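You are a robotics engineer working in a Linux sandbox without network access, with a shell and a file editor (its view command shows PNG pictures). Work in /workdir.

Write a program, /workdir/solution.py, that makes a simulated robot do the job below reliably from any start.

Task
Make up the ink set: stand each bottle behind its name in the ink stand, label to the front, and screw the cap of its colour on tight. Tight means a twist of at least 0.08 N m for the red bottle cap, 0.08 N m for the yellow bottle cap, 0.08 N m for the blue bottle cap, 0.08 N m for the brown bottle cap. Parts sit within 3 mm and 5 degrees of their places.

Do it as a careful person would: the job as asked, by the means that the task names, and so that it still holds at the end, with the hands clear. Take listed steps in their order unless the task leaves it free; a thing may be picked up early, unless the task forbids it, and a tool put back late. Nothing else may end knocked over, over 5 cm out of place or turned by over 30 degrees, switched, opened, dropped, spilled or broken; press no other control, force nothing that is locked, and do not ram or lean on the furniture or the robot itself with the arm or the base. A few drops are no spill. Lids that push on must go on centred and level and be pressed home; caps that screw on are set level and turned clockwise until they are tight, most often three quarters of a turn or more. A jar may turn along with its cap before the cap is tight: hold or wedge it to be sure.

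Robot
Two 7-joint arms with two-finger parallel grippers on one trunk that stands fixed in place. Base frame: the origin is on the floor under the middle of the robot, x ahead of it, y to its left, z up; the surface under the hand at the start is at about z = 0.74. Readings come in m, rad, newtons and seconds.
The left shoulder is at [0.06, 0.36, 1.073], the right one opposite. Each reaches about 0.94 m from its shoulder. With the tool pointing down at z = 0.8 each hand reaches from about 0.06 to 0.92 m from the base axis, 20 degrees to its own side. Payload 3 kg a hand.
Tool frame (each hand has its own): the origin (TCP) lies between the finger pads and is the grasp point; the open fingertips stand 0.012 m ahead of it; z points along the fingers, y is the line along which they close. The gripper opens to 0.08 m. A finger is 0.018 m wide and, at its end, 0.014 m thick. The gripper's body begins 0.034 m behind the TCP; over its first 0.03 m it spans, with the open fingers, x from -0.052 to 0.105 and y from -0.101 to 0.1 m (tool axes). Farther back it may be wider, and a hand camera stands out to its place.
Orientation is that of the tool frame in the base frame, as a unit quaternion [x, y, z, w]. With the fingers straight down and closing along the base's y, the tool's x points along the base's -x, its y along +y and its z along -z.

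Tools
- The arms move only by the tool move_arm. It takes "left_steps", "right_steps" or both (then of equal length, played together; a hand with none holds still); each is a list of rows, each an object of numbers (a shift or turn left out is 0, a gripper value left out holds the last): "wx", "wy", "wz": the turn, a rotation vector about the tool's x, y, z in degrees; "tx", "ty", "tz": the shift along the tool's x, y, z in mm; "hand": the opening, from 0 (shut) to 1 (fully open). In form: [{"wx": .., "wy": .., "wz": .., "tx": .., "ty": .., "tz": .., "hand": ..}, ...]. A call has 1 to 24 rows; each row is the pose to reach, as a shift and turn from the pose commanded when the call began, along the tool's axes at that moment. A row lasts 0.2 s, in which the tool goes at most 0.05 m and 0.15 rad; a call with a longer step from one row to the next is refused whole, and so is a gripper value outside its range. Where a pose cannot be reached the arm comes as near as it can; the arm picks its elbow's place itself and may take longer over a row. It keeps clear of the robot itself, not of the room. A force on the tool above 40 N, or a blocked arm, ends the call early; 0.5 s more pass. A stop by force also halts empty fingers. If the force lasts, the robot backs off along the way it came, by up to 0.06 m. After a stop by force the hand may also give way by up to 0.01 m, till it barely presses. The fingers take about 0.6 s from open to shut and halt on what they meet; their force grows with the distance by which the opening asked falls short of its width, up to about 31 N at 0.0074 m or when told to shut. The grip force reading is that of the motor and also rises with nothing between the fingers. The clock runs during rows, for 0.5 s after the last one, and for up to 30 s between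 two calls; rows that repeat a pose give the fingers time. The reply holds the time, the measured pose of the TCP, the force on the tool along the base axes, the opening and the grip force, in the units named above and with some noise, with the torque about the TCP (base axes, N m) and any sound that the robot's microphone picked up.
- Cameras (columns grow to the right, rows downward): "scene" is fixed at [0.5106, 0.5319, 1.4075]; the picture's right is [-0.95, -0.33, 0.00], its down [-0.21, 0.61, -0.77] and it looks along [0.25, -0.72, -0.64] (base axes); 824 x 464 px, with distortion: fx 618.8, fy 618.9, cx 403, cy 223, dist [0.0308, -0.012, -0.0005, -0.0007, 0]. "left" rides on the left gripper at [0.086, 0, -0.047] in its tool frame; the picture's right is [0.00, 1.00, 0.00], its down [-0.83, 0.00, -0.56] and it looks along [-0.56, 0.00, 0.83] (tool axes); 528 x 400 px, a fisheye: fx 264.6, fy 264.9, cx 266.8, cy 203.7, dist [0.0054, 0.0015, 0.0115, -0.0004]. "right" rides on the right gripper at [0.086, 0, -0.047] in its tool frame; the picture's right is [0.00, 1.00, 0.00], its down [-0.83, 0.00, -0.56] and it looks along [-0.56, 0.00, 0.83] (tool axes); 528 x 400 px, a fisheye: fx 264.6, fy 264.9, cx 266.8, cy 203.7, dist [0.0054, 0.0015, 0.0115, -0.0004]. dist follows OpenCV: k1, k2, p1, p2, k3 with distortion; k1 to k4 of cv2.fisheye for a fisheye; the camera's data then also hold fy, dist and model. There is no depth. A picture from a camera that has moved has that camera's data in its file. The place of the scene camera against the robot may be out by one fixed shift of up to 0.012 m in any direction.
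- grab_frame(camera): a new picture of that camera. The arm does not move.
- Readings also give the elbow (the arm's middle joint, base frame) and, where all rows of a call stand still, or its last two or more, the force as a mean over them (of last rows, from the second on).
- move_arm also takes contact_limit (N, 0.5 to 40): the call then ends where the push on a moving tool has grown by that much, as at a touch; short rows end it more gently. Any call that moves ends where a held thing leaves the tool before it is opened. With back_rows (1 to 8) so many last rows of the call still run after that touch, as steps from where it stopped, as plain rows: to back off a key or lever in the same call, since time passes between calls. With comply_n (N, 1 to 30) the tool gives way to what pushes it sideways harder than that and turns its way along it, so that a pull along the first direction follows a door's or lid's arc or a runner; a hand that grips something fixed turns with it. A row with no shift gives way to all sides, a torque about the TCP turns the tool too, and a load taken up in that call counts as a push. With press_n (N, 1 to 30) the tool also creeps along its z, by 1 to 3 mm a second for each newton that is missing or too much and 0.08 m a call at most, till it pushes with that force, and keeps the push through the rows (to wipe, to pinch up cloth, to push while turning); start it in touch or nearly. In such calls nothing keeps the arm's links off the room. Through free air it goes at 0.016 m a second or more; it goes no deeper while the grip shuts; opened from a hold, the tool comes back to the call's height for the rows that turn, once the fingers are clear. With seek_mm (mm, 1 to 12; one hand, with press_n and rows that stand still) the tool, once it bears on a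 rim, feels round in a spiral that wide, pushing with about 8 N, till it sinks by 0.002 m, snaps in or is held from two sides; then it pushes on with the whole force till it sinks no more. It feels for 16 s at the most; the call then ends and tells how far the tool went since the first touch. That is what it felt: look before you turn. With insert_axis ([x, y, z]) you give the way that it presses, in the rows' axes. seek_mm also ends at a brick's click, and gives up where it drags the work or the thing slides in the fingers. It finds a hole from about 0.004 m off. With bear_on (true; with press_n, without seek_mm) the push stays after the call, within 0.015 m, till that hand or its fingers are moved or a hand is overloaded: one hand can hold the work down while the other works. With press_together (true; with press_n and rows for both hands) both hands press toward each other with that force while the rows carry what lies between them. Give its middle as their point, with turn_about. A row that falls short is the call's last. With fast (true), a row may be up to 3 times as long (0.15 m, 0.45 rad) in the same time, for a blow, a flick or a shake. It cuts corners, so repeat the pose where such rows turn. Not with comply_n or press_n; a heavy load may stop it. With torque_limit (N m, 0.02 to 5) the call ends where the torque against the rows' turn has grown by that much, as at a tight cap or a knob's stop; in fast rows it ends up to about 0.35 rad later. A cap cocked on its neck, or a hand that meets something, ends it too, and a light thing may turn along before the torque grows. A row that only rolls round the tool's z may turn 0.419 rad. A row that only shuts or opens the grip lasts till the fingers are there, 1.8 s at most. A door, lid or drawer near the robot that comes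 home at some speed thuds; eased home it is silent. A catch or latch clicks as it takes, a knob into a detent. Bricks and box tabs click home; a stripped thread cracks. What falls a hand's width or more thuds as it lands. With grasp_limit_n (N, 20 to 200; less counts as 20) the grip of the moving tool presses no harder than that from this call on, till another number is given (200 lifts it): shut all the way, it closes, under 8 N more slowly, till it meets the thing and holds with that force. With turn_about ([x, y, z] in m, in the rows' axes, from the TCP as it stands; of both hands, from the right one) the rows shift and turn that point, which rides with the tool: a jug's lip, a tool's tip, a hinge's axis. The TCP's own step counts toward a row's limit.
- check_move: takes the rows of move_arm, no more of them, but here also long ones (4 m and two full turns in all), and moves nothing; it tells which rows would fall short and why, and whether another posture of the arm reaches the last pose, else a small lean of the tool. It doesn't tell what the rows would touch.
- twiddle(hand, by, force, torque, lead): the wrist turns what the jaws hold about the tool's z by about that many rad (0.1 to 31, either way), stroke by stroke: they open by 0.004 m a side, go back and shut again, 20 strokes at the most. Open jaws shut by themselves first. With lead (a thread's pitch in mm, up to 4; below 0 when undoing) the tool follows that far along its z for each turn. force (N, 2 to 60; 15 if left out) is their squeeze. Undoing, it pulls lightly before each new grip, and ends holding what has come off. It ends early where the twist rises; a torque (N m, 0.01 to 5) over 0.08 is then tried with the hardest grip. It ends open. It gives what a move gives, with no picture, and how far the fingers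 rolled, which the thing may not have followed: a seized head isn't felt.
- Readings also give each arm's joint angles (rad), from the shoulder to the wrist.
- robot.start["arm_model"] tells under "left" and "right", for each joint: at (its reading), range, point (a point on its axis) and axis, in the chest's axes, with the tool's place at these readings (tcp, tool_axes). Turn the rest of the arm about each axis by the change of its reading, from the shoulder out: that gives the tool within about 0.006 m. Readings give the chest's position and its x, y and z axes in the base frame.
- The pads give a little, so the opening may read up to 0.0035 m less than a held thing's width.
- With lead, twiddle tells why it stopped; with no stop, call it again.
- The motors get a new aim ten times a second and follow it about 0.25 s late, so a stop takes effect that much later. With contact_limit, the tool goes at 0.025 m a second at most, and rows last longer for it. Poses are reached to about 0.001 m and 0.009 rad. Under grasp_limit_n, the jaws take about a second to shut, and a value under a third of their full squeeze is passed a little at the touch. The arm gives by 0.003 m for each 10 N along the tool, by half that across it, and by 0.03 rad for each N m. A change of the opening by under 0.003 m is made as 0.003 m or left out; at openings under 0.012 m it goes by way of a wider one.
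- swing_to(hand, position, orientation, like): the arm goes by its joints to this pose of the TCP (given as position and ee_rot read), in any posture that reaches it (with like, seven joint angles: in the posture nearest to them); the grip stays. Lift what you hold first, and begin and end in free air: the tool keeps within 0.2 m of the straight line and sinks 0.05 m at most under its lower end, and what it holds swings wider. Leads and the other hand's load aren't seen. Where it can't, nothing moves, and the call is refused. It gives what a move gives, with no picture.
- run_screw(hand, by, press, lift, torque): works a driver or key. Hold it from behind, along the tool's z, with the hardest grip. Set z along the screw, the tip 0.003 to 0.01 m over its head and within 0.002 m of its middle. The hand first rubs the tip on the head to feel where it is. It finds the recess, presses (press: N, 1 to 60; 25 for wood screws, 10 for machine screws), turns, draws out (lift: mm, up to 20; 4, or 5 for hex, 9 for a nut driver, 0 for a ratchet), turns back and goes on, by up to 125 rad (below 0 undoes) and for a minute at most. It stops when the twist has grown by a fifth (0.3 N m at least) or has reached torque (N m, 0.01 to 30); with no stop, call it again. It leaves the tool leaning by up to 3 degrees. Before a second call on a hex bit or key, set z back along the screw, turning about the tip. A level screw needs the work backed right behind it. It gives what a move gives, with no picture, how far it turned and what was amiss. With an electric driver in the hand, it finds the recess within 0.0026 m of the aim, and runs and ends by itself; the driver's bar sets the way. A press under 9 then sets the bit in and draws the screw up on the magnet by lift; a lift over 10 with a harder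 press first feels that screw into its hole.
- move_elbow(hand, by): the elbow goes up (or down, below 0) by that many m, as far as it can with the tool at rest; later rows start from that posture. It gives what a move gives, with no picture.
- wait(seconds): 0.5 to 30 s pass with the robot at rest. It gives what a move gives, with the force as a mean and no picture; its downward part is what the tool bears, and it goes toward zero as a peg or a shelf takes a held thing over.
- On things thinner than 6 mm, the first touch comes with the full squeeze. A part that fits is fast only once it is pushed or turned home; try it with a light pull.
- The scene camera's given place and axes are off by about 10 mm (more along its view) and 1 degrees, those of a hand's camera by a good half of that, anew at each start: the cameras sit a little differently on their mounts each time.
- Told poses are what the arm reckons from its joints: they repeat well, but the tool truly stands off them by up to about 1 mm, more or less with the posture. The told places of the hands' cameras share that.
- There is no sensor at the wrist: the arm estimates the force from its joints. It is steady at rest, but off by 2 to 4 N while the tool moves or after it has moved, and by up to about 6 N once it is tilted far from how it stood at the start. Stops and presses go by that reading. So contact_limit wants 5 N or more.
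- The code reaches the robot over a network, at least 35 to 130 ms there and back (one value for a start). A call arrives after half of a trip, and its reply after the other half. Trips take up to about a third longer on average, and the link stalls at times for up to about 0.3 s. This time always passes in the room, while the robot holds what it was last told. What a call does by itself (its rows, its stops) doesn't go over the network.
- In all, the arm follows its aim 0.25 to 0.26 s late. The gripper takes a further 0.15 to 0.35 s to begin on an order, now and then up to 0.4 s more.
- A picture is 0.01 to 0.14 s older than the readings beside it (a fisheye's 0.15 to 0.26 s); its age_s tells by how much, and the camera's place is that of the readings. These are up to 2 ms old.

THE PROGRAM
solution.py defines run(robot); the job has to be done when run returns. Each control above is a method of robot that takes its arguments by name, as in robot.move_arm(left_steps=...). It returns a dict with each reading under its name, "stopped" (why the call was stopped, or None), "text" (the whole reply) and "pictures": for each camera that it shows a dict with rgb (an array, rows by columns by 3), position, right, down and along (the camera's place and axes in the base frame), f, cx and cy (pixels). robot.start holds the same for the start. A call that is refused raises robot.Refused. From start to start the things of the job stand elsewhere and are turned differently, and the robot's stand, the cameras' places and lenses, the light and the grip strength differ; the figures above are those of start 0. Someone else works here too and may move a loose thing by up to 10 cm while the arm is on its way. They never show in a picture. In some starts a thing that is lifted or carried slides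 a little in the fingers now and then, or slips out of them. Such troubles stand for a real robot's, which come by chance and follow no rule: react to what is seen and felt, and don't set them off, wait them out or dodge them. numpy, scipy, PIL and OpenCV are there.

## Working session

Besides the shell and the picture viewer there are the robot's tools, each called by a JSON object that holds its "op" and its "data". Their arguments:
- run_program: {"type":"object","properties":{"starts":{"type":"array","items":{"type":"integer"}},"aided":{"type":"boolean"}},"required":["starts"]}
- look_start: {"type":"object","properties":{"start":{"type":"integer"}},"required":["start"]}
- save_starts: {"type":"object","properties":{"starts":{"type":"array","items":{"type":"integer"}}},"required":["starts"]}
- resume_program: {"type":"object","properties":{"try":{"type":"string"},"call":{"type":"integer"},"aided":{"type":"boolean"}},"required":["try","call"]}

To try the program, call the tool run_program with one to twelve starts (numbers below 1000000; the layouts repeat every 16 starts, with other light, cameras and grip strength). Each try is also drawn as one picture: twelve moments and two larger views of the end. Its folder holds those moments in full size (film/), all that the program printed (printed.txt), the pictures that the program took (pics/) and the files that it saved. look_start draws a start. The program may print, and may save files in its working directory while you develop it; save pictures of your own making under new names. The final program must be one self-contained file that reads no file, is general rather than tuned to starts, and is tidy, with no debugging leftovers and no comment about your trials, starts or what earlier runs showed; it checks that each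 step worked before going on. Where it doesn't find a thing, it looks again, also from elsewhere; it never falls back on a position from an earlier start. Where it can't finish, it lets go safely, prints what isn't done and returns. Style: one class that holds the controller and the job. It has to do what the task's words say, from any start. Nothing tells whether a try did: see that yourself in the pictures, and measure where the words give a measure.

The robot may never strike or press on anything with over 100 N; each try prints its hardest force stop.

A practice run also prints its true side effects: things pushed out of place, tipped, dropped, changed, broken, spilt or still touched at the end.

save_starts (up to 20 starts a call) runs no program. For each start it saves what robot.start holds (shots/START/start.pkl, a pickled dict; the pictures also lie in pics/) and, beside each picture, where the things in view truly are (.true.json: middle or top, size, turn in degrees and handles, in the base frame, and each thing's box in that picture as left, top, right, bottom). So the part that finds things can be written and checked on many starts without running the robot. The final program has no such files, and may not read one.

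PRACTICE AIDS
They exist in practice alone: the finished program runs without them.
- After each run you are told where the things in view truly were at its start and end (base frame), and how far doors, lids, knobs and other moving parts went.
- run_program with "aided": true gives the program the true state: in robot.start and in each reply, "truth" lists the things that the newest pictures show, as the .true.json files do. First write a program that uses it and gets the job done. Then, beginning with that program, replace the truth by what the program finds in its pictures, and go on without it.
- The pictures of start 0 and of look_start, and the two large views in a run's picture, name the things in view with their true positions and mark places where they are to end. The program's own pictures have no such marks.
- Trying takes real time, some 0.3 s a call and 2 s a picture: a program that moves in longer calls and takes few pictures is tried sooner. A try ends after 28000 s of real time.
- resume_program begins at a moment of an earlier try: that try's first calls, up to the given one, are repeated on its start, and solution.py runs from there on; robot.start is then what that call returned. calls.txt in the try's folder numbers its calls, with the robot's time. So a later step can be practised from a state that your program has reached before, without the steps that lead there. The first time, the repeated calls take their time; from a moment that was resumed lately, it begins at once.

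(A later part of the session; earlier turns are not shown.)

{"op": "run_program", "data": {"starts": [300,301,302,303,304,305,306,307,308,309,310,311]}}

```text
start 300: the program ran to its end; ended at 883 s after 592 calls; force stops 0; side effects: ink weld cap is still touched; picture: runs/027_start300/film.png
truly, at the start (base frame, m): madder ink bottle middle [0.72, 0.286, 0.775], turned -82.0 degrees; weld ink bottle middle [0.784, 0.037, 0.775], turned 145.0 degrees; woad ink bottle middle [0.706, 0.167, 0.775], turned 29.0 degrees; walnut ink bottle middle [0.82, 0.186, 0.775], turned -58.0 degrees; red bottle cap middle [0.698, -0.221, 0.748], turned -116.0 degrees; yellow bottle cap middle [0.825, -0.143, 0.748], turned -105.0 degrees; blue bottle cap middle [0.702, -0.061, 0.748], turned -105.0 degrees; brown bottle cap middle [0.809, -0.09, 0.748], turned -110.0 degrees
truly, at the end (base frame, m): madder ink bottle middle [0.88, 0.108, 0.783], turned -92.0 degrees; weld ink bottle middle [0.88, 0.056, 0.783], turned -91.0 degrees; woad ink bottle middle [0.88, 0.004, 0.783], turned -92.0 degrees; walnut ink bottle middle [0.88, -0.048, 0.783], turned -92.0 degrees; red bottle cap middle [0.88, 0.108, 0.813], turned -99.0 degrees; yellow bottle cap middle [0.823, 0.019, 0.857], turned -97.0 degrees; blue bottle cap middle [0.88, 0.004, 0.813], turned -97.0 degrees; brown bottle cap middle [0.88, -0.048, 0.813], turned -72.0 degrees; ink stand middle [0.88, 0.03, 0.754], turned -90.0 degrees; ink set leaflet middle [1.066, 0.079, 0.873], turned -94.0 degrees; pine brush head middle [0.9, 0.378, 0.786], turned -90.0 degrees; grooved cheek middle [0.71, -0.635, 0.75], turned -90.0 degrees; hemp brush head middle [0.9, 0.419, 0.786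], turned -90.0 degrees; grooved cheek middle [0.758, -0.635, 0.75], turned 90.0 degrees
{'SLID ': 1, 'TRUE SLIDE': 0, 'DROPPED': 0, 'NO ROUTE': 0, 'NOT SEEN': 0, 'PICK = False': 1, 'LOOK_FROM': 2, 'LOWER': 11, 'TURN_OVER': 0} Refused: row 1 steps farther than a row can; nothing moved

start 301: the program ran to its end; ended at 847 s after 476 calls; force stops 0; side effects: none; picture: runs/027_start301/film.png
truly, at the start (base frame, m): madder ink bottle middle [0.605, 0.345, 0.775], turned 37.0 degrees; weld ink bottle middle [0.55, 0.034, 0.775], turned -122.0 degrees; woad ink bottle middle [0.631, 0.199, 0.775], turned -122.0 degrees; walnut ink bottle middle [0.734, 0.272, 0.775], turned -108.0 degrees; red bottle cap middle [0.629, -0.177, 0.748], turned -53.0 degrees; yellow bottle cap middle [0.627, 0.054, 0.748], turned 144.0 degrees; blue bottle cap middle [0.659, -0.038, 0.748], turned -119.0 degrees; brown bottle cap middle [0.561, -0.094, 0.748], turned -116.0 degrees; pine brush head middle [0.75, 0.428, 0.786], turned -90.0 degrees; hemp brush head middle [0.75, 0.469, 0.786], turned -90.0 degrees; flax brush head middle [0.75, 0.51, 0.786], turned -90.0 degrees; brush yoke middle [0.62, 0.52, 0.745], turned -87.0 degrees; heather brush head middle [0.75, 0.551, 0.786], turned -90.0 degrees; rush brush head middle [0.75, 0.592, 0.786], turned -90.0 degrees; ink stand middle [0.73, 0.08, 0.754], turned -90.0 degrees
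truly, at the end (base frame, m): madder ink bottle middle [0.73, 0.158, 0.783], turned -92.0 degrees; weld ink bottle middle [0.73, 0.106, 0.783], turned -92.0 degrees; woad ink bottle middle [0.73, 0.054, 0.783], turned -91.0 degrees; walnut ink bottle middle [0.73, 0.002, 0.783], turned -92.0 degrees; red bottle cap middle [0.73, 0.158, 0.813], turned -35.0 degrees; yellow bottle cap middle [0.73, 0.106, 0.813], turned 132.0 degrees; blue bottle cap middle [0.73, 0.054, 0.813], turned -109.0 degrees; brown bottle cap middle [0.73, 0.002, 0.813], turned -117.0 degrees; grooved cheek middle [0.56, -0.585, 0.75], turned -90.0 degrees; brush yoke middle [0.62, 0.52, 0.745], turned -87.0 degrees; grooved cheek middle [0.608, -0.585, 0.75], turned 90.0 degrees; mould divider middle [0.69, -0.515, 0.75], turned -87.0 degrees; hemp brush head middle [0.75, 0.469, 0.786], turned -90.0 degrees; flax brush head middle [0.75, 0.51, 0.786], turned -90.0 degrees; mould divider middle [0.69, -0.562, 0.75], turned -92.0 degrees; pine brush head middle [0.75, 0.428, 0.786], turned -90.0 degrees
{'SLID ': 0, 'TRUE SLIDE': 0, 'DROPPED': 0, 'NO ROUTE': 0, 'NOT SEEN': 0, 'PICK = False': 0, 'LOOK_FROM': 3, 'LOWER': 10, 'TURN_OVER': 0} The ink set is made up.

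start 302: the program ran to its end; ended at 767 s after 421 calls; force stops 0; side effects: none; picture: runs/027_start302/film.png
truly, at the start (base frame, m): madder ink bottle middle [0.654, 0.148, 0.775], turned -67.0 degrees; weld ink bottle middle [0.667, -0.014, 0.775], turned -16.0 degrees; woad ink bottle middle [0.711, 0.051, 0.775], turned -68.0 degrees; walnut ink bottle middle [0.752, 0.16, 0.775], turned -98.0 degrees; red bottle cap middle [0.62, -0.232, 0.748], turned 45.0 degrees; yellow bottle cap middle [0.709, -0.091, 0.748], turned -24.0 degrees; blue bottle cap middle [0.65, -0.161, 0.748], turned 116.0 degrees; brown bottle cap middle [0.702, -0.299, 0.748], turned -115.0 degrees; pine brush head middle [0.8, 0.278, 0.786], turned -90.0 degrees; hemp brush head middle [0.8, 0.319, 0.786], turned -90.0 degrees; flax brush head middle [0.8, 0.36, 0.786], turned -90.0 degrees; brush yoke middle [0.67, 0.37, 0.745], turned -87.0 degrees; heather brush head middle [0.8, 0.401, 0.786], turned -90.0 degrees; rush brush head middle [0.8, 0.442, 0.786], turned -90.0 degrees; ink stand middle [0.78, -0.07, 0.754], turned -90.0 degrees; ink set leaflet middle [0.947, -0.081, 0.873], turned -88.0 degrees
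truly, at the end (base frame, m): madder ink bottle middle [0.78, 0.008, 0.783], turned -91.0 degrees; weld ink bottle middle [0.78, -0.044, 0.783], turned -92.0 degrees; woad ink bottle middle [0.78, -0.096, 0.783], turned -92.0 degrees; walnut ink bottle middle [0.78, -0.148, 0.783], turned -92.0 degrees; red bottle cap middle [0.78, 0.008, 0.813], turned 64.0 degrees; yellow bottle cap middle [0.78, -0.044, 0.813], turned -5.0 degrees; blue bottle cap middle [0.78, -0.096, 0.813], turned 115.0 degrees; brown bottle cap middle [0.78, -0.148, 0.813], turned -106.0 degrees; brush yoke middle [0.67, 0.37, 0.745], turned -87.0 degrees; rush brush head middle [0.8, 0.442, 0.786], turned -90.0 degrees; heather brush head middle [0.8, 0.401, 0.786], turned -90.0 degrees; grooved cheek middle [0.61, -0.735, 0.75], turned -90.0 degrees; flax brush head middle [0.8, 0.36, 0.786], turned -90.0 degrees; grooved cheek middle [0.658, -0.735, 0.75], turned 90.0 degrees; mould divider middle [0.74, -0.665, 0.75], turned -87.0 degrees; hemp brush head middle [0.8, 0.319, 0.786], turned -90.0 degrees
{'SLID ': 0, 'TRUE SLIDE': 0, 'DROPPED': 0, 'NO ROUTE': 0, 'NOT SEEN': 0, 'PICK = False': 0, 'LOOK_FROM': 2, 'LOWER': 10, 'TURN_OVER': 0} The ink set is made up.

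start 303: the program ran to its end; ended at 712 s after 410 calls; force stops 0; side effects: none; picture: runs/027_start303/film.png
truly, at the start (base frame, m): madder ink bottle middle [0.702, 0.283, 0.775], turned -79.0 degrees; weld ink bottle middle [0.668, -0.006, 0.775], turned -117.0 degrees; woad ink bottle middle [0.693, 0.126, 0.775], turned -90.0 degrees; walnut ink bottle middle [0.758, 0.215, 0.775], turned -85.0 degrees; red bottle cap middle [0.598, -0.081, 0.748], turned -87.0 degrees; yellow bottle cap middle [0.603, -0.014, 0.748], turned 153.0 degrees; blue bottle cap middle [0.714, -0.09, 0.748], turned -50.0 degrees; brown bottle cap middle [0.737, -0.174, 0.748], turned -125.0 degrees; ink stand middle [0.78, 0.03, 0.754], turned -90.0 degrees; brush yoke middle [0.67, 0.47, 0.745], turned -87.0 degrees; pine brush head middle [0.8, 0.378, 0.786], turned -90.0 degrees; mould divider middle [0.74, -0.565, 0.75], turned -87.0 degrees
truly, at the end (base frame, m): madder ink bottle middle [0.78, 0.109, 0.783], turned -92.0 degrees; weld ink bottle middle [0.78, 0.057, 0.783], turned -92.0 degrees; woad ink bottle middle [0.78, 0.005, 0.783], turned -92.0 degrees; walnut ink bottle middle [0.78, -0.047, 0.783], turned -92.0 degrees; red bottle cap middle [0.78, 0.109, 0.813], turned -69.0 degrees; yellow bottle cap middle [0.78, 0.057, 0.813], turned 161.0 degrees; blue bottle cap middle [0.78, 0.005, 0.813], turned -32.0 degrees; brown bottle cap middle [0.78, -0.047, 0.813], turned -126.0 degrees; brush yoke middle [0.67, 0.47, 0.745], turned -87.0 degrees; grooved cheek middle [0.61, -0.635, 0.75], turned -90.0 degrees; grooved cheek middle [0.658, -0.635, 0.75], turned 90.0 degrees; mould divider middle [0.74, -0.565, 0.75], turned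 -87.0 degrees; heather brush head middle [0.8, 0.501, 0.786], turned -90.0 degrees; flax brush head middle [0.8, 0.46, 0.786], turned -90.0 degrees; rush brush head middle [0.8, 0.542, 0.786], turned -90.0 degrees; hemp brush head middle [0.8, 0.419, 0.786], turned -90.0 degrees
{'SLID ': 0, 'TRUE SLIDE': 0, 'DROPPED': 0, 'NO ROUTE': 0, 'NOT SEEN': 0, 'PICK = False': 1, 'LOOK_FROM': 4, 'LOWER': 10, 'TURN_OVER': 0} The ink set is made up.

start 304: the program ran to its end; ended at 854 s after 513 calls; force stops 0; side effects: none; picture: runs/027_start304/film.png
truly, at the start (base frame, m): madder ink bottle middle [0.744, 0.178, 0.775], turned -94.0 degrees; weld ink bottle middle [0.694, -0.018, 0.775], turned 112.0 degrees; woad ink bottle middle [0.675, 0.058, 0.775], turned -84.0 degrees; walnut ink bottle middle [0.821, 0.181, 0.775], turned 19.0 degrees; red bottle cap middle [0.698, -0.299, 0.748], turned -114.0 degrees; yellow bottle cap middle [0.702, -0.152, 0.748], turned 76.0 degrees; blue bottle cap middle [0.78, -0.23, 0.748], turned -58.0 degrees; brown bottle cap middle [0.753, -0.145, 0.748], turned -75.0 degrees; pine brush head middle [0.85, 0.278, 0.786], turned -90.0 degrees; brush yoke middle [0.72, 0.37, 0.745], turned -87.0 degrees; hemp brush head middle [0.85, 0.319, 0.786], turned -90.0 degrees; flax brush head middle [0.85, 0.36, 0.786], turned -90.0 degrees; ink stand middle [0.83, -0.07, 0.754], turned -90.0 degrees; heather brush head middle [0.85, 0.401, 0.786], turned -90.0 degrees
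truly, at the end (base frame, m): madder ink bottle middle [0.83, 0.008, 0.783], turned -92.0 degrees; weld ink bottle middle [0.83, -0.044, 0.783], turned -91.0 degrees; woad ink bottle middle [0.83, -0.096, 0.783], turned -91.0 degrees; walnut ink bottle middle [0.829, -0.148, 0.783], turned -91.0 degrees; red bottle cap middle [0.83, 0.008, 0.813], turned -96.0 degrees; yellow bottle cap middle [0.83, -0.044, 0.813], turned 72.0 degrees; blue bottle cap middle [0.83, -0.096, 0.813], turned -70.0 degrees; brown bottle cap middle [0.829, -0.148, 0.813], turned -59.0 degrees; brush yoke middle [0.72, 0.37, 0.745], turned -87.0 degrees; grooved cheek middle [0.66, -0.735, 0.75], turned -90.0 degrees; rush brush head middle [0.85, 0.442, 0.786], turned -90.0 degrees; heather brush head middle [0.85, 0.401, 0.786], turned -90.0 degrees; grooved cheek middle [0.708, -0.735, 0.75], turned 90.0 degrees
{'SLID ': 1, 'TRUE SLIDE': 0, 'DROPPED': 0, 'NO ROUTE': 0, 'NOT SEEN': 0, 'PICK = False': 0, 'LOOK_FROM': 13, 'LOWER': 12, 'TURN_OVER': 0} The ink set is made up.

start 305: the program ran to its end; ended at 850 s after 481 calls; force stops 0; side effects: none; picture: runs/027_start305/film.png
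truly, at the start (base frame, m): madder ink bottle middle [0.656, 0.204, 0.775], turned -70.0 degrees; weld ink bottle middle [0.659, 0.025, 0.775], turned -104.0 degrees; woad ink bottle middle [0.635, 0.12, 0.775], turned -73.0 degrees; walnut ink bottle middle [0.712, 0.109, 0.775], turned -77.0 degrees; red bottle cap middle [0.55, -0.241, 0.748], turned -66.0 degrees; yellow bottle cap middle [0.622, -0.162, 0.748], turned -98.0 degrees; blue bottle cap middle [0.709, -0.253, 0.748], turned -107.0 degrees; brown bottle cap middle [0.661, -0.208, 0.748], turned -91.0 degrees; pine brush head middle [0.75, 0.278, 0.786], turned -90.0 degrees; brush yoke middle [0.62, 0.37, 0.745], turned -87.0 degrees; hemp brush head middle [0.75, 0.319, 0.786], turned -90.0 degrees; flax brush head middle [0.75, 0.36, 0.786], turned -90.0 degrees; heather brush head middle [0.75, 0.401, 0.786], turned -90.0 degrees; rush brush head middle [0.75, 0.442, 0.786], turned -90.0 degrees; ink stand middle [0.73, -0.07, 0.754], turned -90.0 degrees
truly, at the end (base frame, m): madder ink bottle middle [0.73, 0.008, 0.783], turned -92.0 degrees; weld ink bottle middle [0.73, -0.044, 0.783], turned -92.0 degrees; woad ink bottle middle [0.73, -0.096, 0.783], turned -92.0 degrees; walnut ink bottle middle [0.73, -0.148, 0.783], turned -92.0 degrees; red bottle cap middle [0.73, 0.008, 0.813], turned -48.0 degrees; yellow bottle cap middle [0.73, -0.044, 0.813], turned -90.0 degrees; blue bottle cap middle [0.73, -0.096, 0.813], turned -129.0 degrees; brown bottle cap middle [0.73, -0.148, 0.813], turned -82.0 degrees; brush yoke middle [0.62, 0.37, 0.745], turned -87.0 degrees; rush brush head middle [0.75, 0.442, 0.786], turned -90.0 degrees; heather brush head middle [0.75, 0.401,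 0.786], turned -90.0 degrees; flax brush head middle [0.75, 0.36, 0.786], turned -90.0 degrees; hemp brush head middle [0.75, 0.319, 0.786], turned -90.0 degrees; grooved cheek middle [0.56, -0.735, 0.75], turned -90.0 degrees; mould divider middle [0.69, -0.665, 0.75], turned -87.0 degrees; grooved cheek middle [0.608, -0.735, 0.75], turned 90.0 degrees
{'SLID ': 1, 'TRUE SLIDE': 0, 'DROPPED': 0, 'NO ROUTE': 0, 'NOT SEEN': 0, 'PICK = False': 0, 'LOOK_FROM': 2, 'LOWER': 9, 'TURN_OVER': 0} The ink set is made up.

start 306: the program ran to its end; ended at 862 s after 501 calls; force stops 0; side effects: none; picture: runs/027_start306/film.png
truly, at the start (base frame, m): madder ink bottle middle [0.769, 0.318, 0.775], turned -76.0 degrees; weld ink bottle middle [0.738, 0.098, 0.775], turned 107.0 degrees; woad ink bottle middle [0.647, 0.09, 0.775], turned -112.0 degrees; walnut ink bottle middle [0.67, 0.167, 0.775], turned -23.0 degrees; red bottle cap middle [0.664, -0.126, 0.748], turned -110.0 degrees; yellow bottle cap middle [0.671, 0.001, 0.748], turned 108.0 degrees; blue bottle cap middle [0.822, -0.198, 0.748], turned -55.0 degrees; brown bottle cap middle [0.741, -0.054, 0.748], turned -122.0 degrees; brush yoke middle [0.72, 0.47, 0.745], turned -87.0 degrees; pine brush head middle [0.85, 0.378, 0.786], turned -90.0 degrees; hemp brush head middle [0.85, 0.419, 0.786], turned -90.0 degrees; flax brush head middle [0.85, 0.46, 0.786], turned -90.0 degrees
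truly, at the end (base frame, m): madder ink bottle middle [0.83, 0.108, 0.783], turned -92.0 degrees; weld ink bottle middle [0.83, 0.056, 0.783], turned -92.0 degrees; woad ink bottle middle [0.83, 0.004, 0.783], turned -92.0 degrees; walnut ink bottle middle [0.83, -0.048, 0.783], turned -92.0 degrees; red bottle cap middle [0.83, 0.108, 0.813], turned -92.0 degrees; yellow bottle cap middle [0.83, 0.056, 0.813], turned 117.0 degrees; blue bottle cap middle [0.83, 0.004, 0.813], turned -38.0 degrees; brown bottle cap middle [0.83, -0.048, 0.813], turned -123.0 degrees; grooved cheek middle [0.66, -0.635, 0.75], turned -90.0 degrees; brush yoke middle [0.72, 0.47, 0.745], turned -87.0 degrees; grooved cheek middle [0.708, -0.635, 0.75], turned 90.0 degrees; mould divider middle [0.79, -0.565, 0.75], turned -87.0 degrees; flax brush head middle [0.85, 0.46, 0.786], turned -90.0 degrees; heather brush head middle [0.85, 0.501, 0.786], turned -90.0 degrees; mould divider middle [0.79, -0.612, 0.75], turned -92.0 degrees; hemp brush head middle [0.85, 0.419, 0.786], turned -90.0 degrees
{'SLID ': 0, 'TRUE SLIDE': 0, 'DROPPED': 0, 'NO ROUTE': 0, 'NOT SEEN': 0, 'PICK = False': 0, 'LOOK_FROM': 7, 'LOWER': 9, 'TURN_OVER': 0} The ink set is made up.

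start 307: the program ran to its end; ended at 827 s after 472 calls; force stops 0; side effects: none; picture: runs/027_start307/film.png
truly, at the start (base frame, m): madder ink bottle middle [0.627, 0.294, 0.775], turned 61.0 degrees; weld ink bottle middle [0.664, 0.088, 0.775], turned -2.0 degrees; woad ink bottle middle [0.696, 0.241, 0.775], turned -74.0 degrees; walnut ink bottle middle [0.792, 0.208, 0.775], turned -83.0 degrees; red bottle cap middle [0.592, -0.136, 0.748], turned -122.0 degrees; yellow bottle cap middle [0.614, 0.032, 0.748], turned -63.0 degrees; blue bottle cap middle [0.621, -0.212, 0.748], turned 28.0 degrees; brown bottle cap middle [0.695, -0.067, 0.748], turned 133.0 degrees; pine brush head middle [0.8, 0.378, 0.786], turned -90.0 degrees; brush yoke middle [0.67, 0.47, 0.745], turned -87.0 degrees; hemp brush head middle [0.8, 0.419, 0.786], turned -90.0 degrees; flax brush head middle [0.8, 0.46, 0.786], turned -90.0 degrees; ink stand middle [0.78, 0.03, 0.754], turned -90.0 degrees; heather brush head middle [0.8, 0.501, 0.786], turned -90.0 degrees
truly, at the end (base frame, m): madder ink bottle middle [0.78, 0.109, 0.783], turned -92.0 degrees; weld ink bottle middle [0.78, 0.057, 0.783], turned -92.0 degrees; woad ink bottle middle [0.78, 0.005, 0.783], turned -92.0 degrees; walnut ink bottle middle [0.78, -0.047, 0.783], turned -92.0 degrees; red bottle cap middle [0.78, 0.109, 0.813], turned -103.0 degrees; yellow bottle cap middle [0.78, 0.057, 0.813], turned -54.0 degrees; blue bottle cap middle [0.78, 0.005, 0.813], turned 46.0 degrees; brown bottle cap middle [0.78, -0.047, 0.813], turned 131.0 degrees; brush yoke middle [0.67, 0.47, 0.745], turned -87.0 degrees; grooved cheek middle [0.61, -0.635, 0.75], turned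 -90.0 degrees; grooved cheek middle [0.658, -0.635, 0.75], turned 90.0 degrees; mould divider middle [0.74, -0.565, 0.75], turned -87.0 degrees; flax brush head middle [0.8, 0.46, 0.786], turned -90.0 degrees; heather brush head middle [0.8, 0.501, 0.786], turned -90.0 degrees; hemp brush head middle [0.8, 0.419, 0.786], turned -90.0 degrees; rush brush head middle [0.8, 0.542, 0.786], turned -90.0 degrees
{'SLID ': 0, 'TRUE SLIDE': 0, 'DROPPED': 0, 'NO ROUTE': 0, 'NOT SEEN': 0, 'PICK = False': 1, 'LOOK_FROM': 4, 'LOWER': 9, 'TURN_OVER': 0} The ink set is made up.

start 308: the program ran to its end; ended at 775 s after 451 calls; force stops 0; side effects: none; picture: runs/027_start308/film.png
truly, at the start (base frame, m): madder ink bottle middle [0.605, 0.35, 0.775], turned -76.0 degrees; weld ink bottle middle [0.616, 0.178, 0.775], turned -154.0 degrees; woad ink bottle middle [0.67, 0.283, 0.775], turned 68.0 degrees; walnut ink bottle middle [0.803, 0.372, 0.775], turned -100.0 degrees; red bottle cap middle [0.62, -0.06, 0.748], turned -63.0 degrees; yellow bottle cap middle [0.612, 0.05, 0.748], turned -112.0 degrees; blue bottle cap middle [0.755, -0.116, 0.748], turned -41.0 degrees; brown bottle cap middle [0.691, 0.008, 0.748], turned -58.0 degrees; pine brush head middle [0.8, 0.478, 0.786], turned -90.0 degrees; brush yoke middle [0.67, 0.57, 0.745], turned -87.0 degrees; hemp brush head middle [0.8, 0.519, 0.786], turned -90.0 degrees; ink stand middle [0.78, 0.13, 0.754], turned -90.0 degrees; flax brush head middle [0.8, 0.56, 0.786], turned -90.0 degrees; heather brush head middle [0.8, 0.601, 0.786], turned -90.0 degrees; rush brush head middle [0.8, 0.642, 0.786], turned -90.0 degrees
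truly, at the end (base frame, m): madder ink bottle middle [0.78, 0.209, 0.783], turned -92.0 degrees; weld ink bottle middle [0.78, 0.157, 0.783], turned -92.0 degrees; woad ink bottle middle [0.78, 0.105, 0.783], turned -92.0 degrees; walnut ink bottle middle [0.78, 0.053, 0.783], turned -92.0 degrees; red bottle cap middle [0.78, 0.209, 0.813], turned -37.0 degrees; yellow bottle cap middle [0.78, 0.157, 0.813], turned -103.0 degrees; blue bottle cap middle [0.78, 0.105, 0.813], turned -46.0 degrees; brown bottle cap middle [0.78, 0.053, 0.813], turned -79.0 degrees; grooved cheek middle [0.61, -0.535, 0.75], turned -90.0 degrees; grooved cheek middle [0.658, -0.535, 0.75], turned 90.0 degrees; brush yoke middle [0.67, 0.57, 0.745], turned -87.0 degrees; mould divider middle [0.74, -0.465, 0.75], turned -87.0 degrees; mould divider middle [0.74, -0.512, 0.75], turned -92.0 degrees; mould divider middle [0.74, -0.559, 0.75], turned -88.0 degrees; pine brush head middle [0.8, 0.478, 0.786], turned -90.0 degrees; hemp brush head middle [0.8, 0.519, 0.786], turned -90.0 degrees
{'SLID ': 0, 'TRUE SLIDE': 0, 'DROPPED': 1, 'NO ROUTE': 0, 'NOT SEEN': 0, 'PICK = False': 0, 'LOOK_FROM': 8, 'LOWER': 11, 'TURN_OVER': 0} The ink set is made up.

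start 309: the program ran to its end; ended at 789 s after 442 calls; force stops 0; side effects: none; picture: runs/027_start309/film.png
truly, at the start (base frame, m): madder ink bottle middle [0.595, 0.221, 0.775], turned -78.0 degrees; weld ink bottle middle [0.64, 0.018, 0.775], turned 90.0 degrees; woad ink bottle middle [0.616, 0.125, 0.775], turned -85.0 degrees; walnut ink bottle middle [0.766, 0.24, 0.775], turned -70.0 degrees; red bottle cap middle [0.678, -0.217, 0.748], turned -115.0 degrees; yellow bottle cap middle [0.715, -0.096, 0.748], turned -152.0 degrees; blue bottle cap middle [0.761, -0.201, 0.748], turned -146.0 degrees; brown bottle cap middle [0.616, -0.12, 0.748], turned -62.0 degrees; pine brush head middle [0.8, 0.378, 0.786], turned -90.0 degrees; hemp brush head middle [0.8, 0.419, 0.786], turned -90.0 degrees; brush yoke middle [0.67, 0.47, 0.745], turned -87.0 degrees; flax brush head middle [0.8, 0.46, 0.786], turned -90.0 degrees; ink stand middle [0.78, 0.03, 0.754], turned -90.0 degrees; heather brush head middle [0.8, 0.501, 0.786], turned -90.0 degrees; rush brush head middle [0.8, 0.542, 0.786], turned -90.0 degrees; ink set leaflet middle [0.96, -0.007, 0.873], turned -101.0 degrees
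truly, at the end (base frame, m): madder ink bottle middle [0.78, 0.109, 0.783], turned -92.0 degrees; weld ink bottle middle [0.78, 0.057, 0.783], turned -92.0 degrees; woad ink bottle middle [0.78, 0.005, 0.783], turned -92.0 degrees; walnut ink bottle middle [0.78, -0.047, 0.783], turned -91.0 degrees; red bottle cap middle [0.78, 0.109, 0.813], turned -117.0 degrees; yellow bottle cap middle [0.78, 0.057, 0.813], turned -133.0 degrees; blue bottle cap middle [0.78, 0.005, 0.813], turned -127.0 degrees; brown bottle cap middle [0.78, -0.047, 0.813], turned -63.0 degrees; brush yoke middle [0.67, 0.47, 0.745], turned -87.0 degrees; grooved cheek middle [0.61, -0.635, 0.75], turned -90.0 degrees; grooved cheek middle [0.658, -0.635, 0.75], turned 90.0 degrees; mould divider middle [0.74, -0.565, 0.75], turned -87.0 degrees; flax brush head middle [0.8, 0.46, 0.786], turned -90.0 degrees; heather brush head middle [0.8, 0.501, 0.786], turned -90.0 degrees; hemp brush head middle [0.8, 0.419, 0.786], turned -90.0 degrees; rush brush head middle [0.8, 0.542, 0.786], turned -90.0 degrees
{'SLID ': 0, 'TRUE SLIDE': 0, 'DROPPED': 0, 'NO ROUTE': 0, 'NOT SEEN': 0, 'PICK = False': 1, 'LOOK_FROM': 6, 'LOWER': 10, 'TURN_OVER': 0} The ink set is made up.

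start 310: the program ran to its end; ended at 902 s after 506 calls; force stops 0; side effects: none; picture: runs/027_start310/film.png
truly, at the start (base frame, m): madder ink bottle middle [0.64, 0.274, 0.775], turned -63.0 degrees; weld ink bottle middle [0.63, 0.062, 0.775], turned 86.0 degrees; woad ink bottle middle [0.555, 0.076, 0.775], turned -57.0 degrees; walnut ink bottle middle [0.618, 0.152, 0.775], turned -63.0 degrees; red bottle cap middle [0.728, -0.161, 0.748], turned 138.0 degrees; yellow bottle cap middle [0.603, -0.01, 0.748], turned -32.0 degrees; blue bottle cap middle [0.561, -0.149, 0.748], turned -42.0 degrees; brown bottle cap middle [0.631, -0.157, 0.748], turned -88.0 degrees; pine brush head middle [0.75, 0.378, 0.786], turned -90.0 degrees; hemp brush head middle [0.75, 0.419, 0.786], turned -90.0 degrees; flax brush head middle [0.75, 0.46, 0.786], turned -90.0 degrees; brush yoke middle [0.62, 0.47, 0.745], turned -87.0 degrees; heather brush head middle [0.75, 0.501, 0.786], turned -90.0 degrees; ink stand middle [0.73, 0.03, 0.754], turned -90.0 degrees; rush brush head middle [0.75, 0.542, 0.786], turned -90.0 degrees
truly, at the end (base frame, m): madder ink bottle middle [0.73, 0.109, 0.783], turned -92.0 degrees; weld ink bottle middle [0.73, 0.057, 0.783], turned -92.0 degrees; woad ink bottle middle [0.73, 0.005, 0.783], turned -92.0 degrees; walnut ink bottle middle [0.73, -0.047, 0.783], turned -92.0 degrees; red bottle cap middle [0.73, 0.109, 0.813], turned 125.0 degrees; yellow bottle cap middle [0.73, 0.057, 0.813], turned -23.0 degrees; blue bottle cap middle [0.73, 0.005, 0.813], turned -33.0 degrees; brown bottle cap middle [0.73, -0.047, 0.813], turned -80.0 degrees; brush yoke middle [0.62, 0.47, 0.745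], turned -87.0 degrees; grooved cheek middle [0.56, -0.635, 0.75], turned -90.0 degrees; grooved cheek middle [0.608, -0.635, 0.75], turned 90.0 degrees; flax brush head middle [0.75, 0.46, 0.786], turned -90.0 degrees; heather brush head middle [0.75, 0.501, 0.786], turned -90.0 degrees; mould divider middle [0.69, -0.565, 0.75], turned -87.0 degrees; hemp brush head middle [0.75, 0.419, 0.786], turned -90.0 degrees; rush brush head middle [0.75, 0.542, 0.786], turned -90.0 degrees
{'SLID ': 0, 'TRUE SLIDE': 0, 'DROPPED': 0, 'NO ROUTE': 0, 'NOT SEEN': 0, 'PICK = False': 1, 'LOOK_FROM': 7, 'LOWER': 9, 'TURN_OVER': 0} The ink set is made up.

start 311: the program ran to its end; ended at 850 s after 505 calls; force stops 0; side effects: none; picture: runs/027_start311/film.png
truly, at the start (base frame, m): madder ink bottle middle [0.771, 0.314, 0.775], turned -107.0 degrees; weld ink bottle middle [0.738, 0.083, 0.775], turned -97.0 degrees; woad ink bottle middle [0.684, 0.223, 0.775], turned -108.0 degrees; walnut ink bottle middle [0.842, 0.288, 0.775], turned -31.0 degrees; red bottle cap middle [0.799, -0.156, 0.748], turned 117.0 degrees; yellow bottle cap middle [0.736, -0.069, 0.748], turned 17.0 degrees; blue bottle cap middle [0.793, -0.23, 0.748], turned 31.0 degrees; brown bottle cap middle [0.677, -0.169, 0.748], turned -114.0 degrees; pine brush head middle [0.85, 0.378, 0.786], turned -90.0 degrees; hemp brush head middle [0.85, 0.419, 0.786], turned -90.0 degrees; brush yoke middle [0.72, 0.47, 0.745], turned -87.0 degrees; flax brush head middle [0.85, 0.46, 0.786], turned -90.0 degrees; heather brush head middle [0.85, 0.501, 0.786], turned -90.0 degrees; ink stand middle [0.83, 0.03, 0.754], turned -90.0 degrees
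truly, at the end (base frame, m): madder ink bottle middle [0.83, 0.108, 0.783], turned -92.0 degrees; weld ink bottle middle [0.83, 0.056, 0.783], turned -92.0 degrees; woad ink bottle middle [0.83, 0.004, 0.783], turned -92.0 degrees; walnut ink bottle middle [0.83, -0.048, 0.783], turned -92.0 degrees; red bottle cap middle [0.83, 0.108, 0.813], turned 106.0 degrees; yellow bottle cap middle [0.83, 0.056, 0.813], turned 5.0 degrees; blue bottle cap middle [0.83, 0.004, 0.813], turned 49.0 degrees; brown bottle cap middle [0.83, -0.048, 0.813], turned -116.0 degrees; grooved cheek middle [0.66, -0.635, 0.75], turned -90.0 degrees; brush yoke middle [0.72, 0.47, 0.745], turned -87.0 degrees; grooved cheek middle [0.708, -0.635, 0.75], turned 90.0 degrees; mould divider middle [0.79, -0.565, 0.75], turned -87.0 degrees; flax brush head middle [0.85, 0.46, 0.786], turned -90.0 degrees; heather brush head middle [0.85, 0.501, 0.786], turned -90.0 degrees; mould divider middle [0.79, -0.612, 0.75], turned -92.0 degrees; hemp brush head middle [0.85, 0.419, 0.786], turned -90.0 degrees
{'SLID ': 1, 'TRUE SLIDE': 0, 'DROPPED': 0, 'NO ROUTE': 0, 'NOT SEEN': 0, 'PICK = False': 0, 'LOOK_FROM': 5, 'LOWER': 9, 'TURN_OVER': 0} The ink set is made up.
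```

```bash
cd /workdir && tail -48 runs/027_start300/trace.txt | cut -c1-260; tail -8 runs/027_start300/calls.txt | cut -c1-250
```

```text
 834.7    measure_best view62 brown cap fit([878.9 -47.5 805.7] h0.0 tilt[-0. -0.] n42 0.84)
 834.7   CAP_LIFT right brown cap = 0.0007 
 834.7  SCREW brown cap = None 
 834.7  PLAN (yellow cap) = plan(yellow cap right spot [ 826.4 -144.1  755.1   20.     8.     0. ] -> [779.   -7.9 755.1  19.3   8.    0. ]) cpu 0.5
 842.3   measure view64 yellow cap fit([ 825.6 -143.1  740. ] h0.0 tilt[-0. -0.] n41 0.82)
 846.0   measure view65 yellow cap fit([ 825.6 -143.3  740.4] h0.0 tilt[0. 0.] n42 1.00)
 846.0  PICK = True 
 850.6  measure view66 yellow cap fit([778.7  -8.  757.1] h0.0 tilt[-0.2  0.4] n41 0.98)
 850.6  measure view66 yellow cap fit([778.7  -8.1 757.1] h0.0 tilt[-0.3  0.5] n41 0.98)
 854.8   MOVE right False [779.3  -7.6 751.3  19.3   8.1   0. ] err [0.4 0.1 3.5] [ 0.   0.1 -0.2] F [-1.2, -0.2, 0.8] Tz 0.19 op 0.0266 stopped in row 11 (right hand): the force on the tool changed by as mu 
 854.8  LOWER [779.3  -7.6 754.3  19.3   8.1   0. ] = 0.0005 
 858.0  RELEASE loose 0.0460 = None 
 858.0  PLAN (yellow cap) = plan(yellow cap left home [779.4  -7.6 756.8 -30.   27.  180. ] -> [879.8  57.  827.8 -10.7  27.  180. ]) cpu 0.0
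 875.3   measure view68 yellow cap fit([778.1  -7.6 740. ] h0.0 tilt[ 0. -0.] n36 0.72)
 879.5   measure view69 yellow cap fit([777.8  -7.9 739.6] h0.0 tilt[0. 0.] n33 0.72)
 879.5  PICK = True 
 882.9  MOVE left False [878.5  57.5 847.1 -10.7  27.  180. ] err [-57.8 -37.9  19.2] [ -0.1   0.2 -11.1] F [-0.8, -1.1, -1.2] Tz 0.04 op 0.0266  
Stopped: row 1 steps farther than a row can; nothing moved
Traceback (most recent call last):
  File "solution.py", line 1750, in run
    try: job.run()
         ~~~~~~~^^
  File "solution.py", line 1573, in run
    self.let_go()
    ~~~~~~~~~~~^^
  File "solution.py", line 1561, in let_go
    self.lower(raised(self.pose[arm], BENCH - self.load_frame()[0][2]))
    ~~~~~~~~~~^^^^^^^^^^^^^^^^^^^^^^^^^^^^^^^^^^^^^^^^^^^^^^^^^^^^^^^^^
  File "solution.py", line 1686, in method
    try: r = base(self, *a, **k)
             ~~~~^^^^^^^^^^^^^^^
  File "solution.py", line 1273, in lower
    self.move(arm, raised(pose, -0.003), step=0.0015, rest=0, contact_limit=TOUCH)
    ~~~~~~~~~^^^^^^^^^^^^^^^^^^^^^^^^^^^^^^^^^^^^^^^^^^^^^^^^^^^^^^^^^^^^^^^^^^^^^
  File "solution.py", line 1726, in _carry
    return _move(self, arm, *goals, **kw)
  File "solution.py", line 1616, in move
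    ok = super().move(arm, *goals, **kw)
  File "solution.py", line 780, in move
    self.state = self.robot.move_arm(**{f"{arm}_steps": rows}, **limits)
                 ~~~~~~~~~~~~~~~~~~~^^^^^^^^^^^^^^^^^^^^^^^^^^^^^^^^^^^^
Refused: row 1 steps farther than a row can; nothing moved

583 873.0 s grab_frame
584 875.3 s move_arm
585 875.4 s grab_frame
586 877.5 s move_arm
587 879.5 s move_arm
588 879.5 s grab_frame
589 880.7 s move_arm
590 882.9 s move_arm
```

View /workdir/runs/027_start300/film.png

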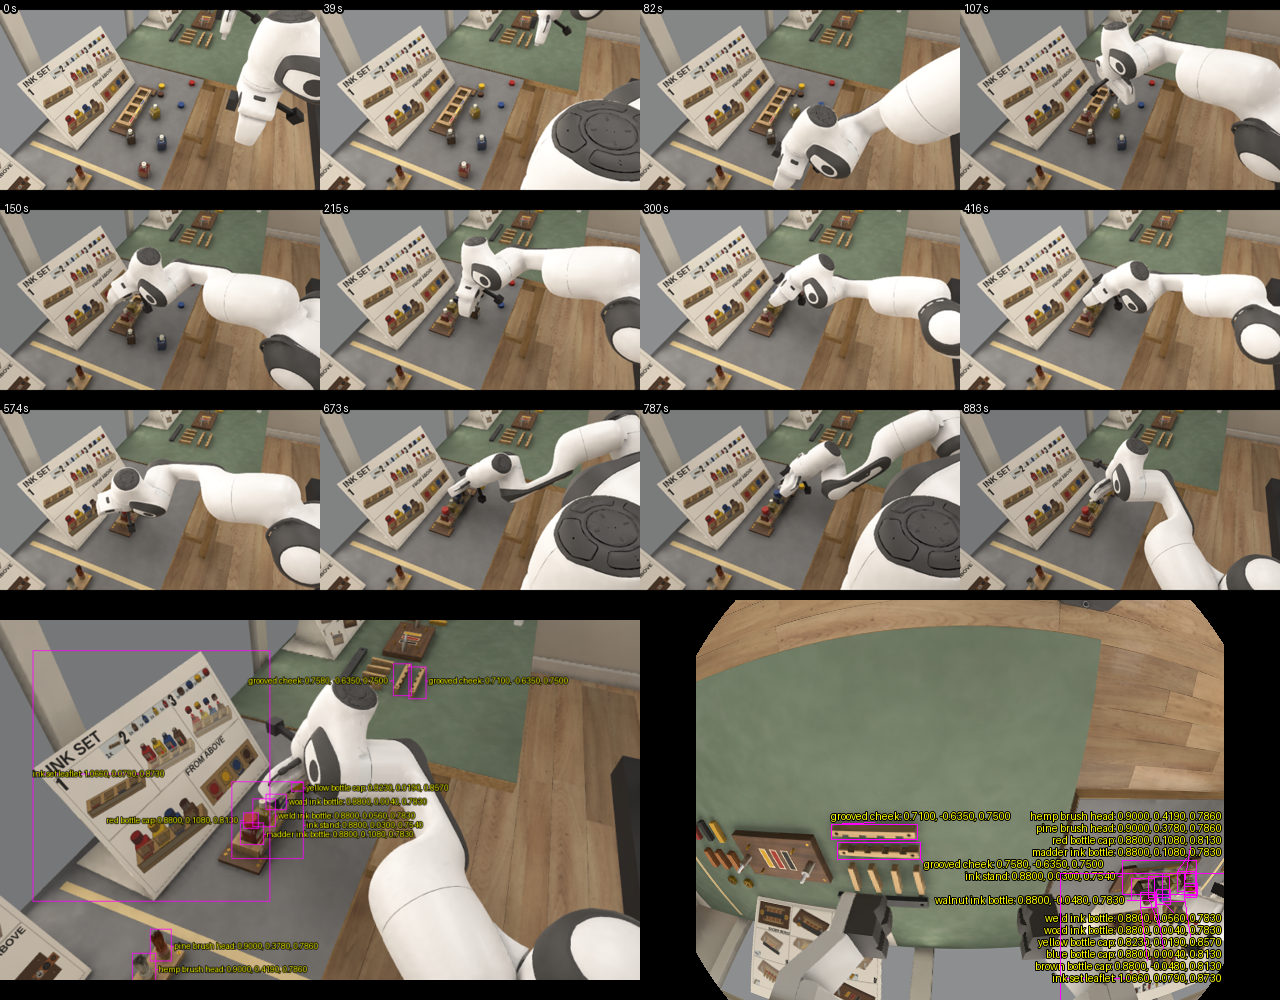

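```bash
cd /workdir && ls runs/027_start300 && cat dev/replay.py | head -40 && cat > solution.py <<'E'
def run(robot):
    print(robot.start["text"])
    print(robot.start["stopped"])
E
```

```text
calls.txt
film
film.png
log.pkl
pics
printed.txt
solution.py
trace.txt
import sys,pickle,numpy as np; sys.path.insert(0,'dev')
from inkv import *
from PIL import Image, ImageDraw
np.set_printoptions(precision=2,suppress=True,linewidth=200)
_cache={}
def log(run):
    if run not in _cache: _cache.clear(); _cache[run]=pickle.load(open(f'runs/{run}/log.pkl','rb'))
    return _cache[run]
def at(run,i):
    arm,o,s=log(run)[i]
    j=object.__new__(InkSetJob); j.__dict__.update(pickle.loads(s['snap'])); j.state=s
    j.robot=SimpleNamespace(grab_frame=lambda camera:o)
    return j,j.look(arm)
def overlay(j,v,edges,size=200,zoom=3,channel=None,reach=3,centre=None,screens=()):
    px=j.project(v,edges[:,0]); c=(px.mean(0) if centre is None else centre).astype(int); o=c-size//2
    im=Image.fromarray(v.rgb.astype(np.uint8)).crop((*o,*(o+size))).resize((size*zoom,)*2,Image.BICUBIC); d=ImageDraw.Draw(im)
    e,n,g=j.find_edges(v,edges,reach,channel); vis=j.visible(v,edges[:,0],screens)
    for p,q,gg,ok in zip(px,e,g,vis):
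        p=(p-o+.5)*zoom; q=(q-o+.5)*zoom
        d.ellipse([*(p-1.2),*(p+1.2)],fill=(0,255,0) if ok else (0,0,255))
        if ok and gg>3.5: d.ellipse([*(q-1),*(q+1)],fill=(255,0,255))
    return im.rotate(180)
def thing_edges(j,v,kind,foot,axes,label=True):
    e=silhouette(kind,(j.camera(v)[0]-foot)@axes)
    return placed(np.vstack([e,LABEL_EDGES]) if kind=='bottle' and label else e,foot,axes)
def sheet(tiles,n=4,name='pics/m.png'):
    w,h=tiles[0].size; W=Image.new('RGB',(w*min(n,len(tiles)),h*((len(tiles)+n-1)//n)))
    for k,t in enumerate(tiles): W.paste(t,(w*(k%n),h*(k//n)))
    W.save(name)
NAME=dict(red='madder', yellow='weld', blue='woad', brown='walnut')
def true_of(run,i,th):
    T=[x for x in log(run)[i][1].get('truth',[]) if x['name'].startswith(th.colour if th.kind=='cap' else NAME[th.colour])]
    return T[0] if T else None
def recal(run,arm):
    i0=[i for i,e in enumerate(log(run)) if e[0]==arm and i>=2][:4]
    vs=[];pads=[]
    for i in i0:
        j,v=at(run,i); vs.append(v)
        pad = placed(PAD_EDGES, (0, j.opening(arm) / 2, 0), np.eye(3))
        pads.append(placed(np.vstack([pad, pad * (1, -1, 1)]), *j.tool(arm)))
```

{"op": "resume_program", "data": {"try": "027_start300", "call": 590}}

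```text
start 300: the program ran to its end; ended at 883 s after 0 calls; force stops 0; side effects: ink weld cap is still touched; picture: runs/028_start300/film.png
truly, at the start (base frame, m): madder ink bottle middle [0.72, 0.286, 0.775], turned -82.0 degrees; weld ink bottle middle [0.784, 0.037, 0.775], turned 145.0 degrees; woad ink bottle middle [0.706, 0.167, 0.775], turned 29.0 degrees; walnut ink bottle middle [0.82, 0.186, 0.775], turned -58.0 degrees; red bottle cap middle [0.698, -0.221, 0.748], turned -116.0 degrees; yellow bottle cap middle [0.825, -0.143, 0.748], turned -105.0 degrees; blue bottle cap middle [0.702, -0.061, 0.748], turned -105.0 degrees; brown bottle cap middle [0.809, -0.09, 0.748], turned -110.0 degrees
truly, at the end (base frame, m): madder ink bottle middle [0.88, 0.108, 0.783], turned -92.0 degrees; weld ink bottle middle [0.88, 0.056, 0.783], turned -91.0 degrees; woad ink bottle middle [0.88, 0.004, 0.783], turned -92.0 degrees; walnut ink bottle middle [0.88, -0.048, 0.783], turned -92.0 degrees; red bottle cap middle [0.88, 0.108, 0.813], turned -99.0 degrees; yellow bottle cap middle [0.823, 0.019, 0.857], turned -97.0 degrees; blue bottle cap middle [0.88, 0.004, 0.813], turned -97.0 degrees; brown bottle cap middle [0.88, -0.048, 0.813], turned -72.0 degrees; ink stand middle [0.88, 0.03, 0.754], turned -90.0 degrees; ink set leaflet middle [1.066, 0.079, 0.873], turned -94.0 degrees; pine brush head middle [0.9, 0.378, 0.786], turned -90.0 degrees; grooved cheek middle [0.71, -0.635, 0.75], turned -90.0 degrees; hemp brush head middle [0.9, 0.419, 0.786], turned -90.0 degrees; grooved cheek middle [0.758, -0.635, 0.75], turned 90.0 degrees
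t: 882.9
left_position: [0.8205, 0.0195, 0.8662]
left_ee_rot: [0.955, -0.183, 0.228, 0.044]
left_ft_force: [-0.8, -1.1, -1.2]
left_wrist_torque: [0.13, -0.29, 0.04]
left_opening: 0.0266
left_grasp_force: 22.5
left_joint angles: [2.857, -1.686, -1.553, 1.173, -1.929, 1.138, -2.574]
left_elbow: [0.3851, 0.369, 1.0381]
left hand out of reach, approached as far as the arm can: row 8 (row 8: joint 1, 2 at its end (1 is at the shoulder); short by 0.01 m and 0.035 rad)
right_position: [0.4987, -0.4789, 1.0505]
right_ee_rot: [0.0, 1.0, -0.001, 0.001]
right_ft_force: [-1.8, 1.6, 0.4]
right_wrist_torque: [-0.26, -0.24, 0.0]
right_opening: 0.0457
right_grasp_force: 0.0
right_joint angles: [0.469, -0.337, -0.7, 2.403, -0.255, 1.012, -0.066]
right_elbow: [0.0441, -0.4279, 1.3919]
left joints allow a turn about the tool's z of: [1.047, -4.538]
chest position: [-0.0, -0.0001, 1.0731]
chest axes: [[1.0, 0.0001, -0.0001], [-0.0001, 1.0, 0.0], [0.0001, 0.0, 1.0]]
None
```

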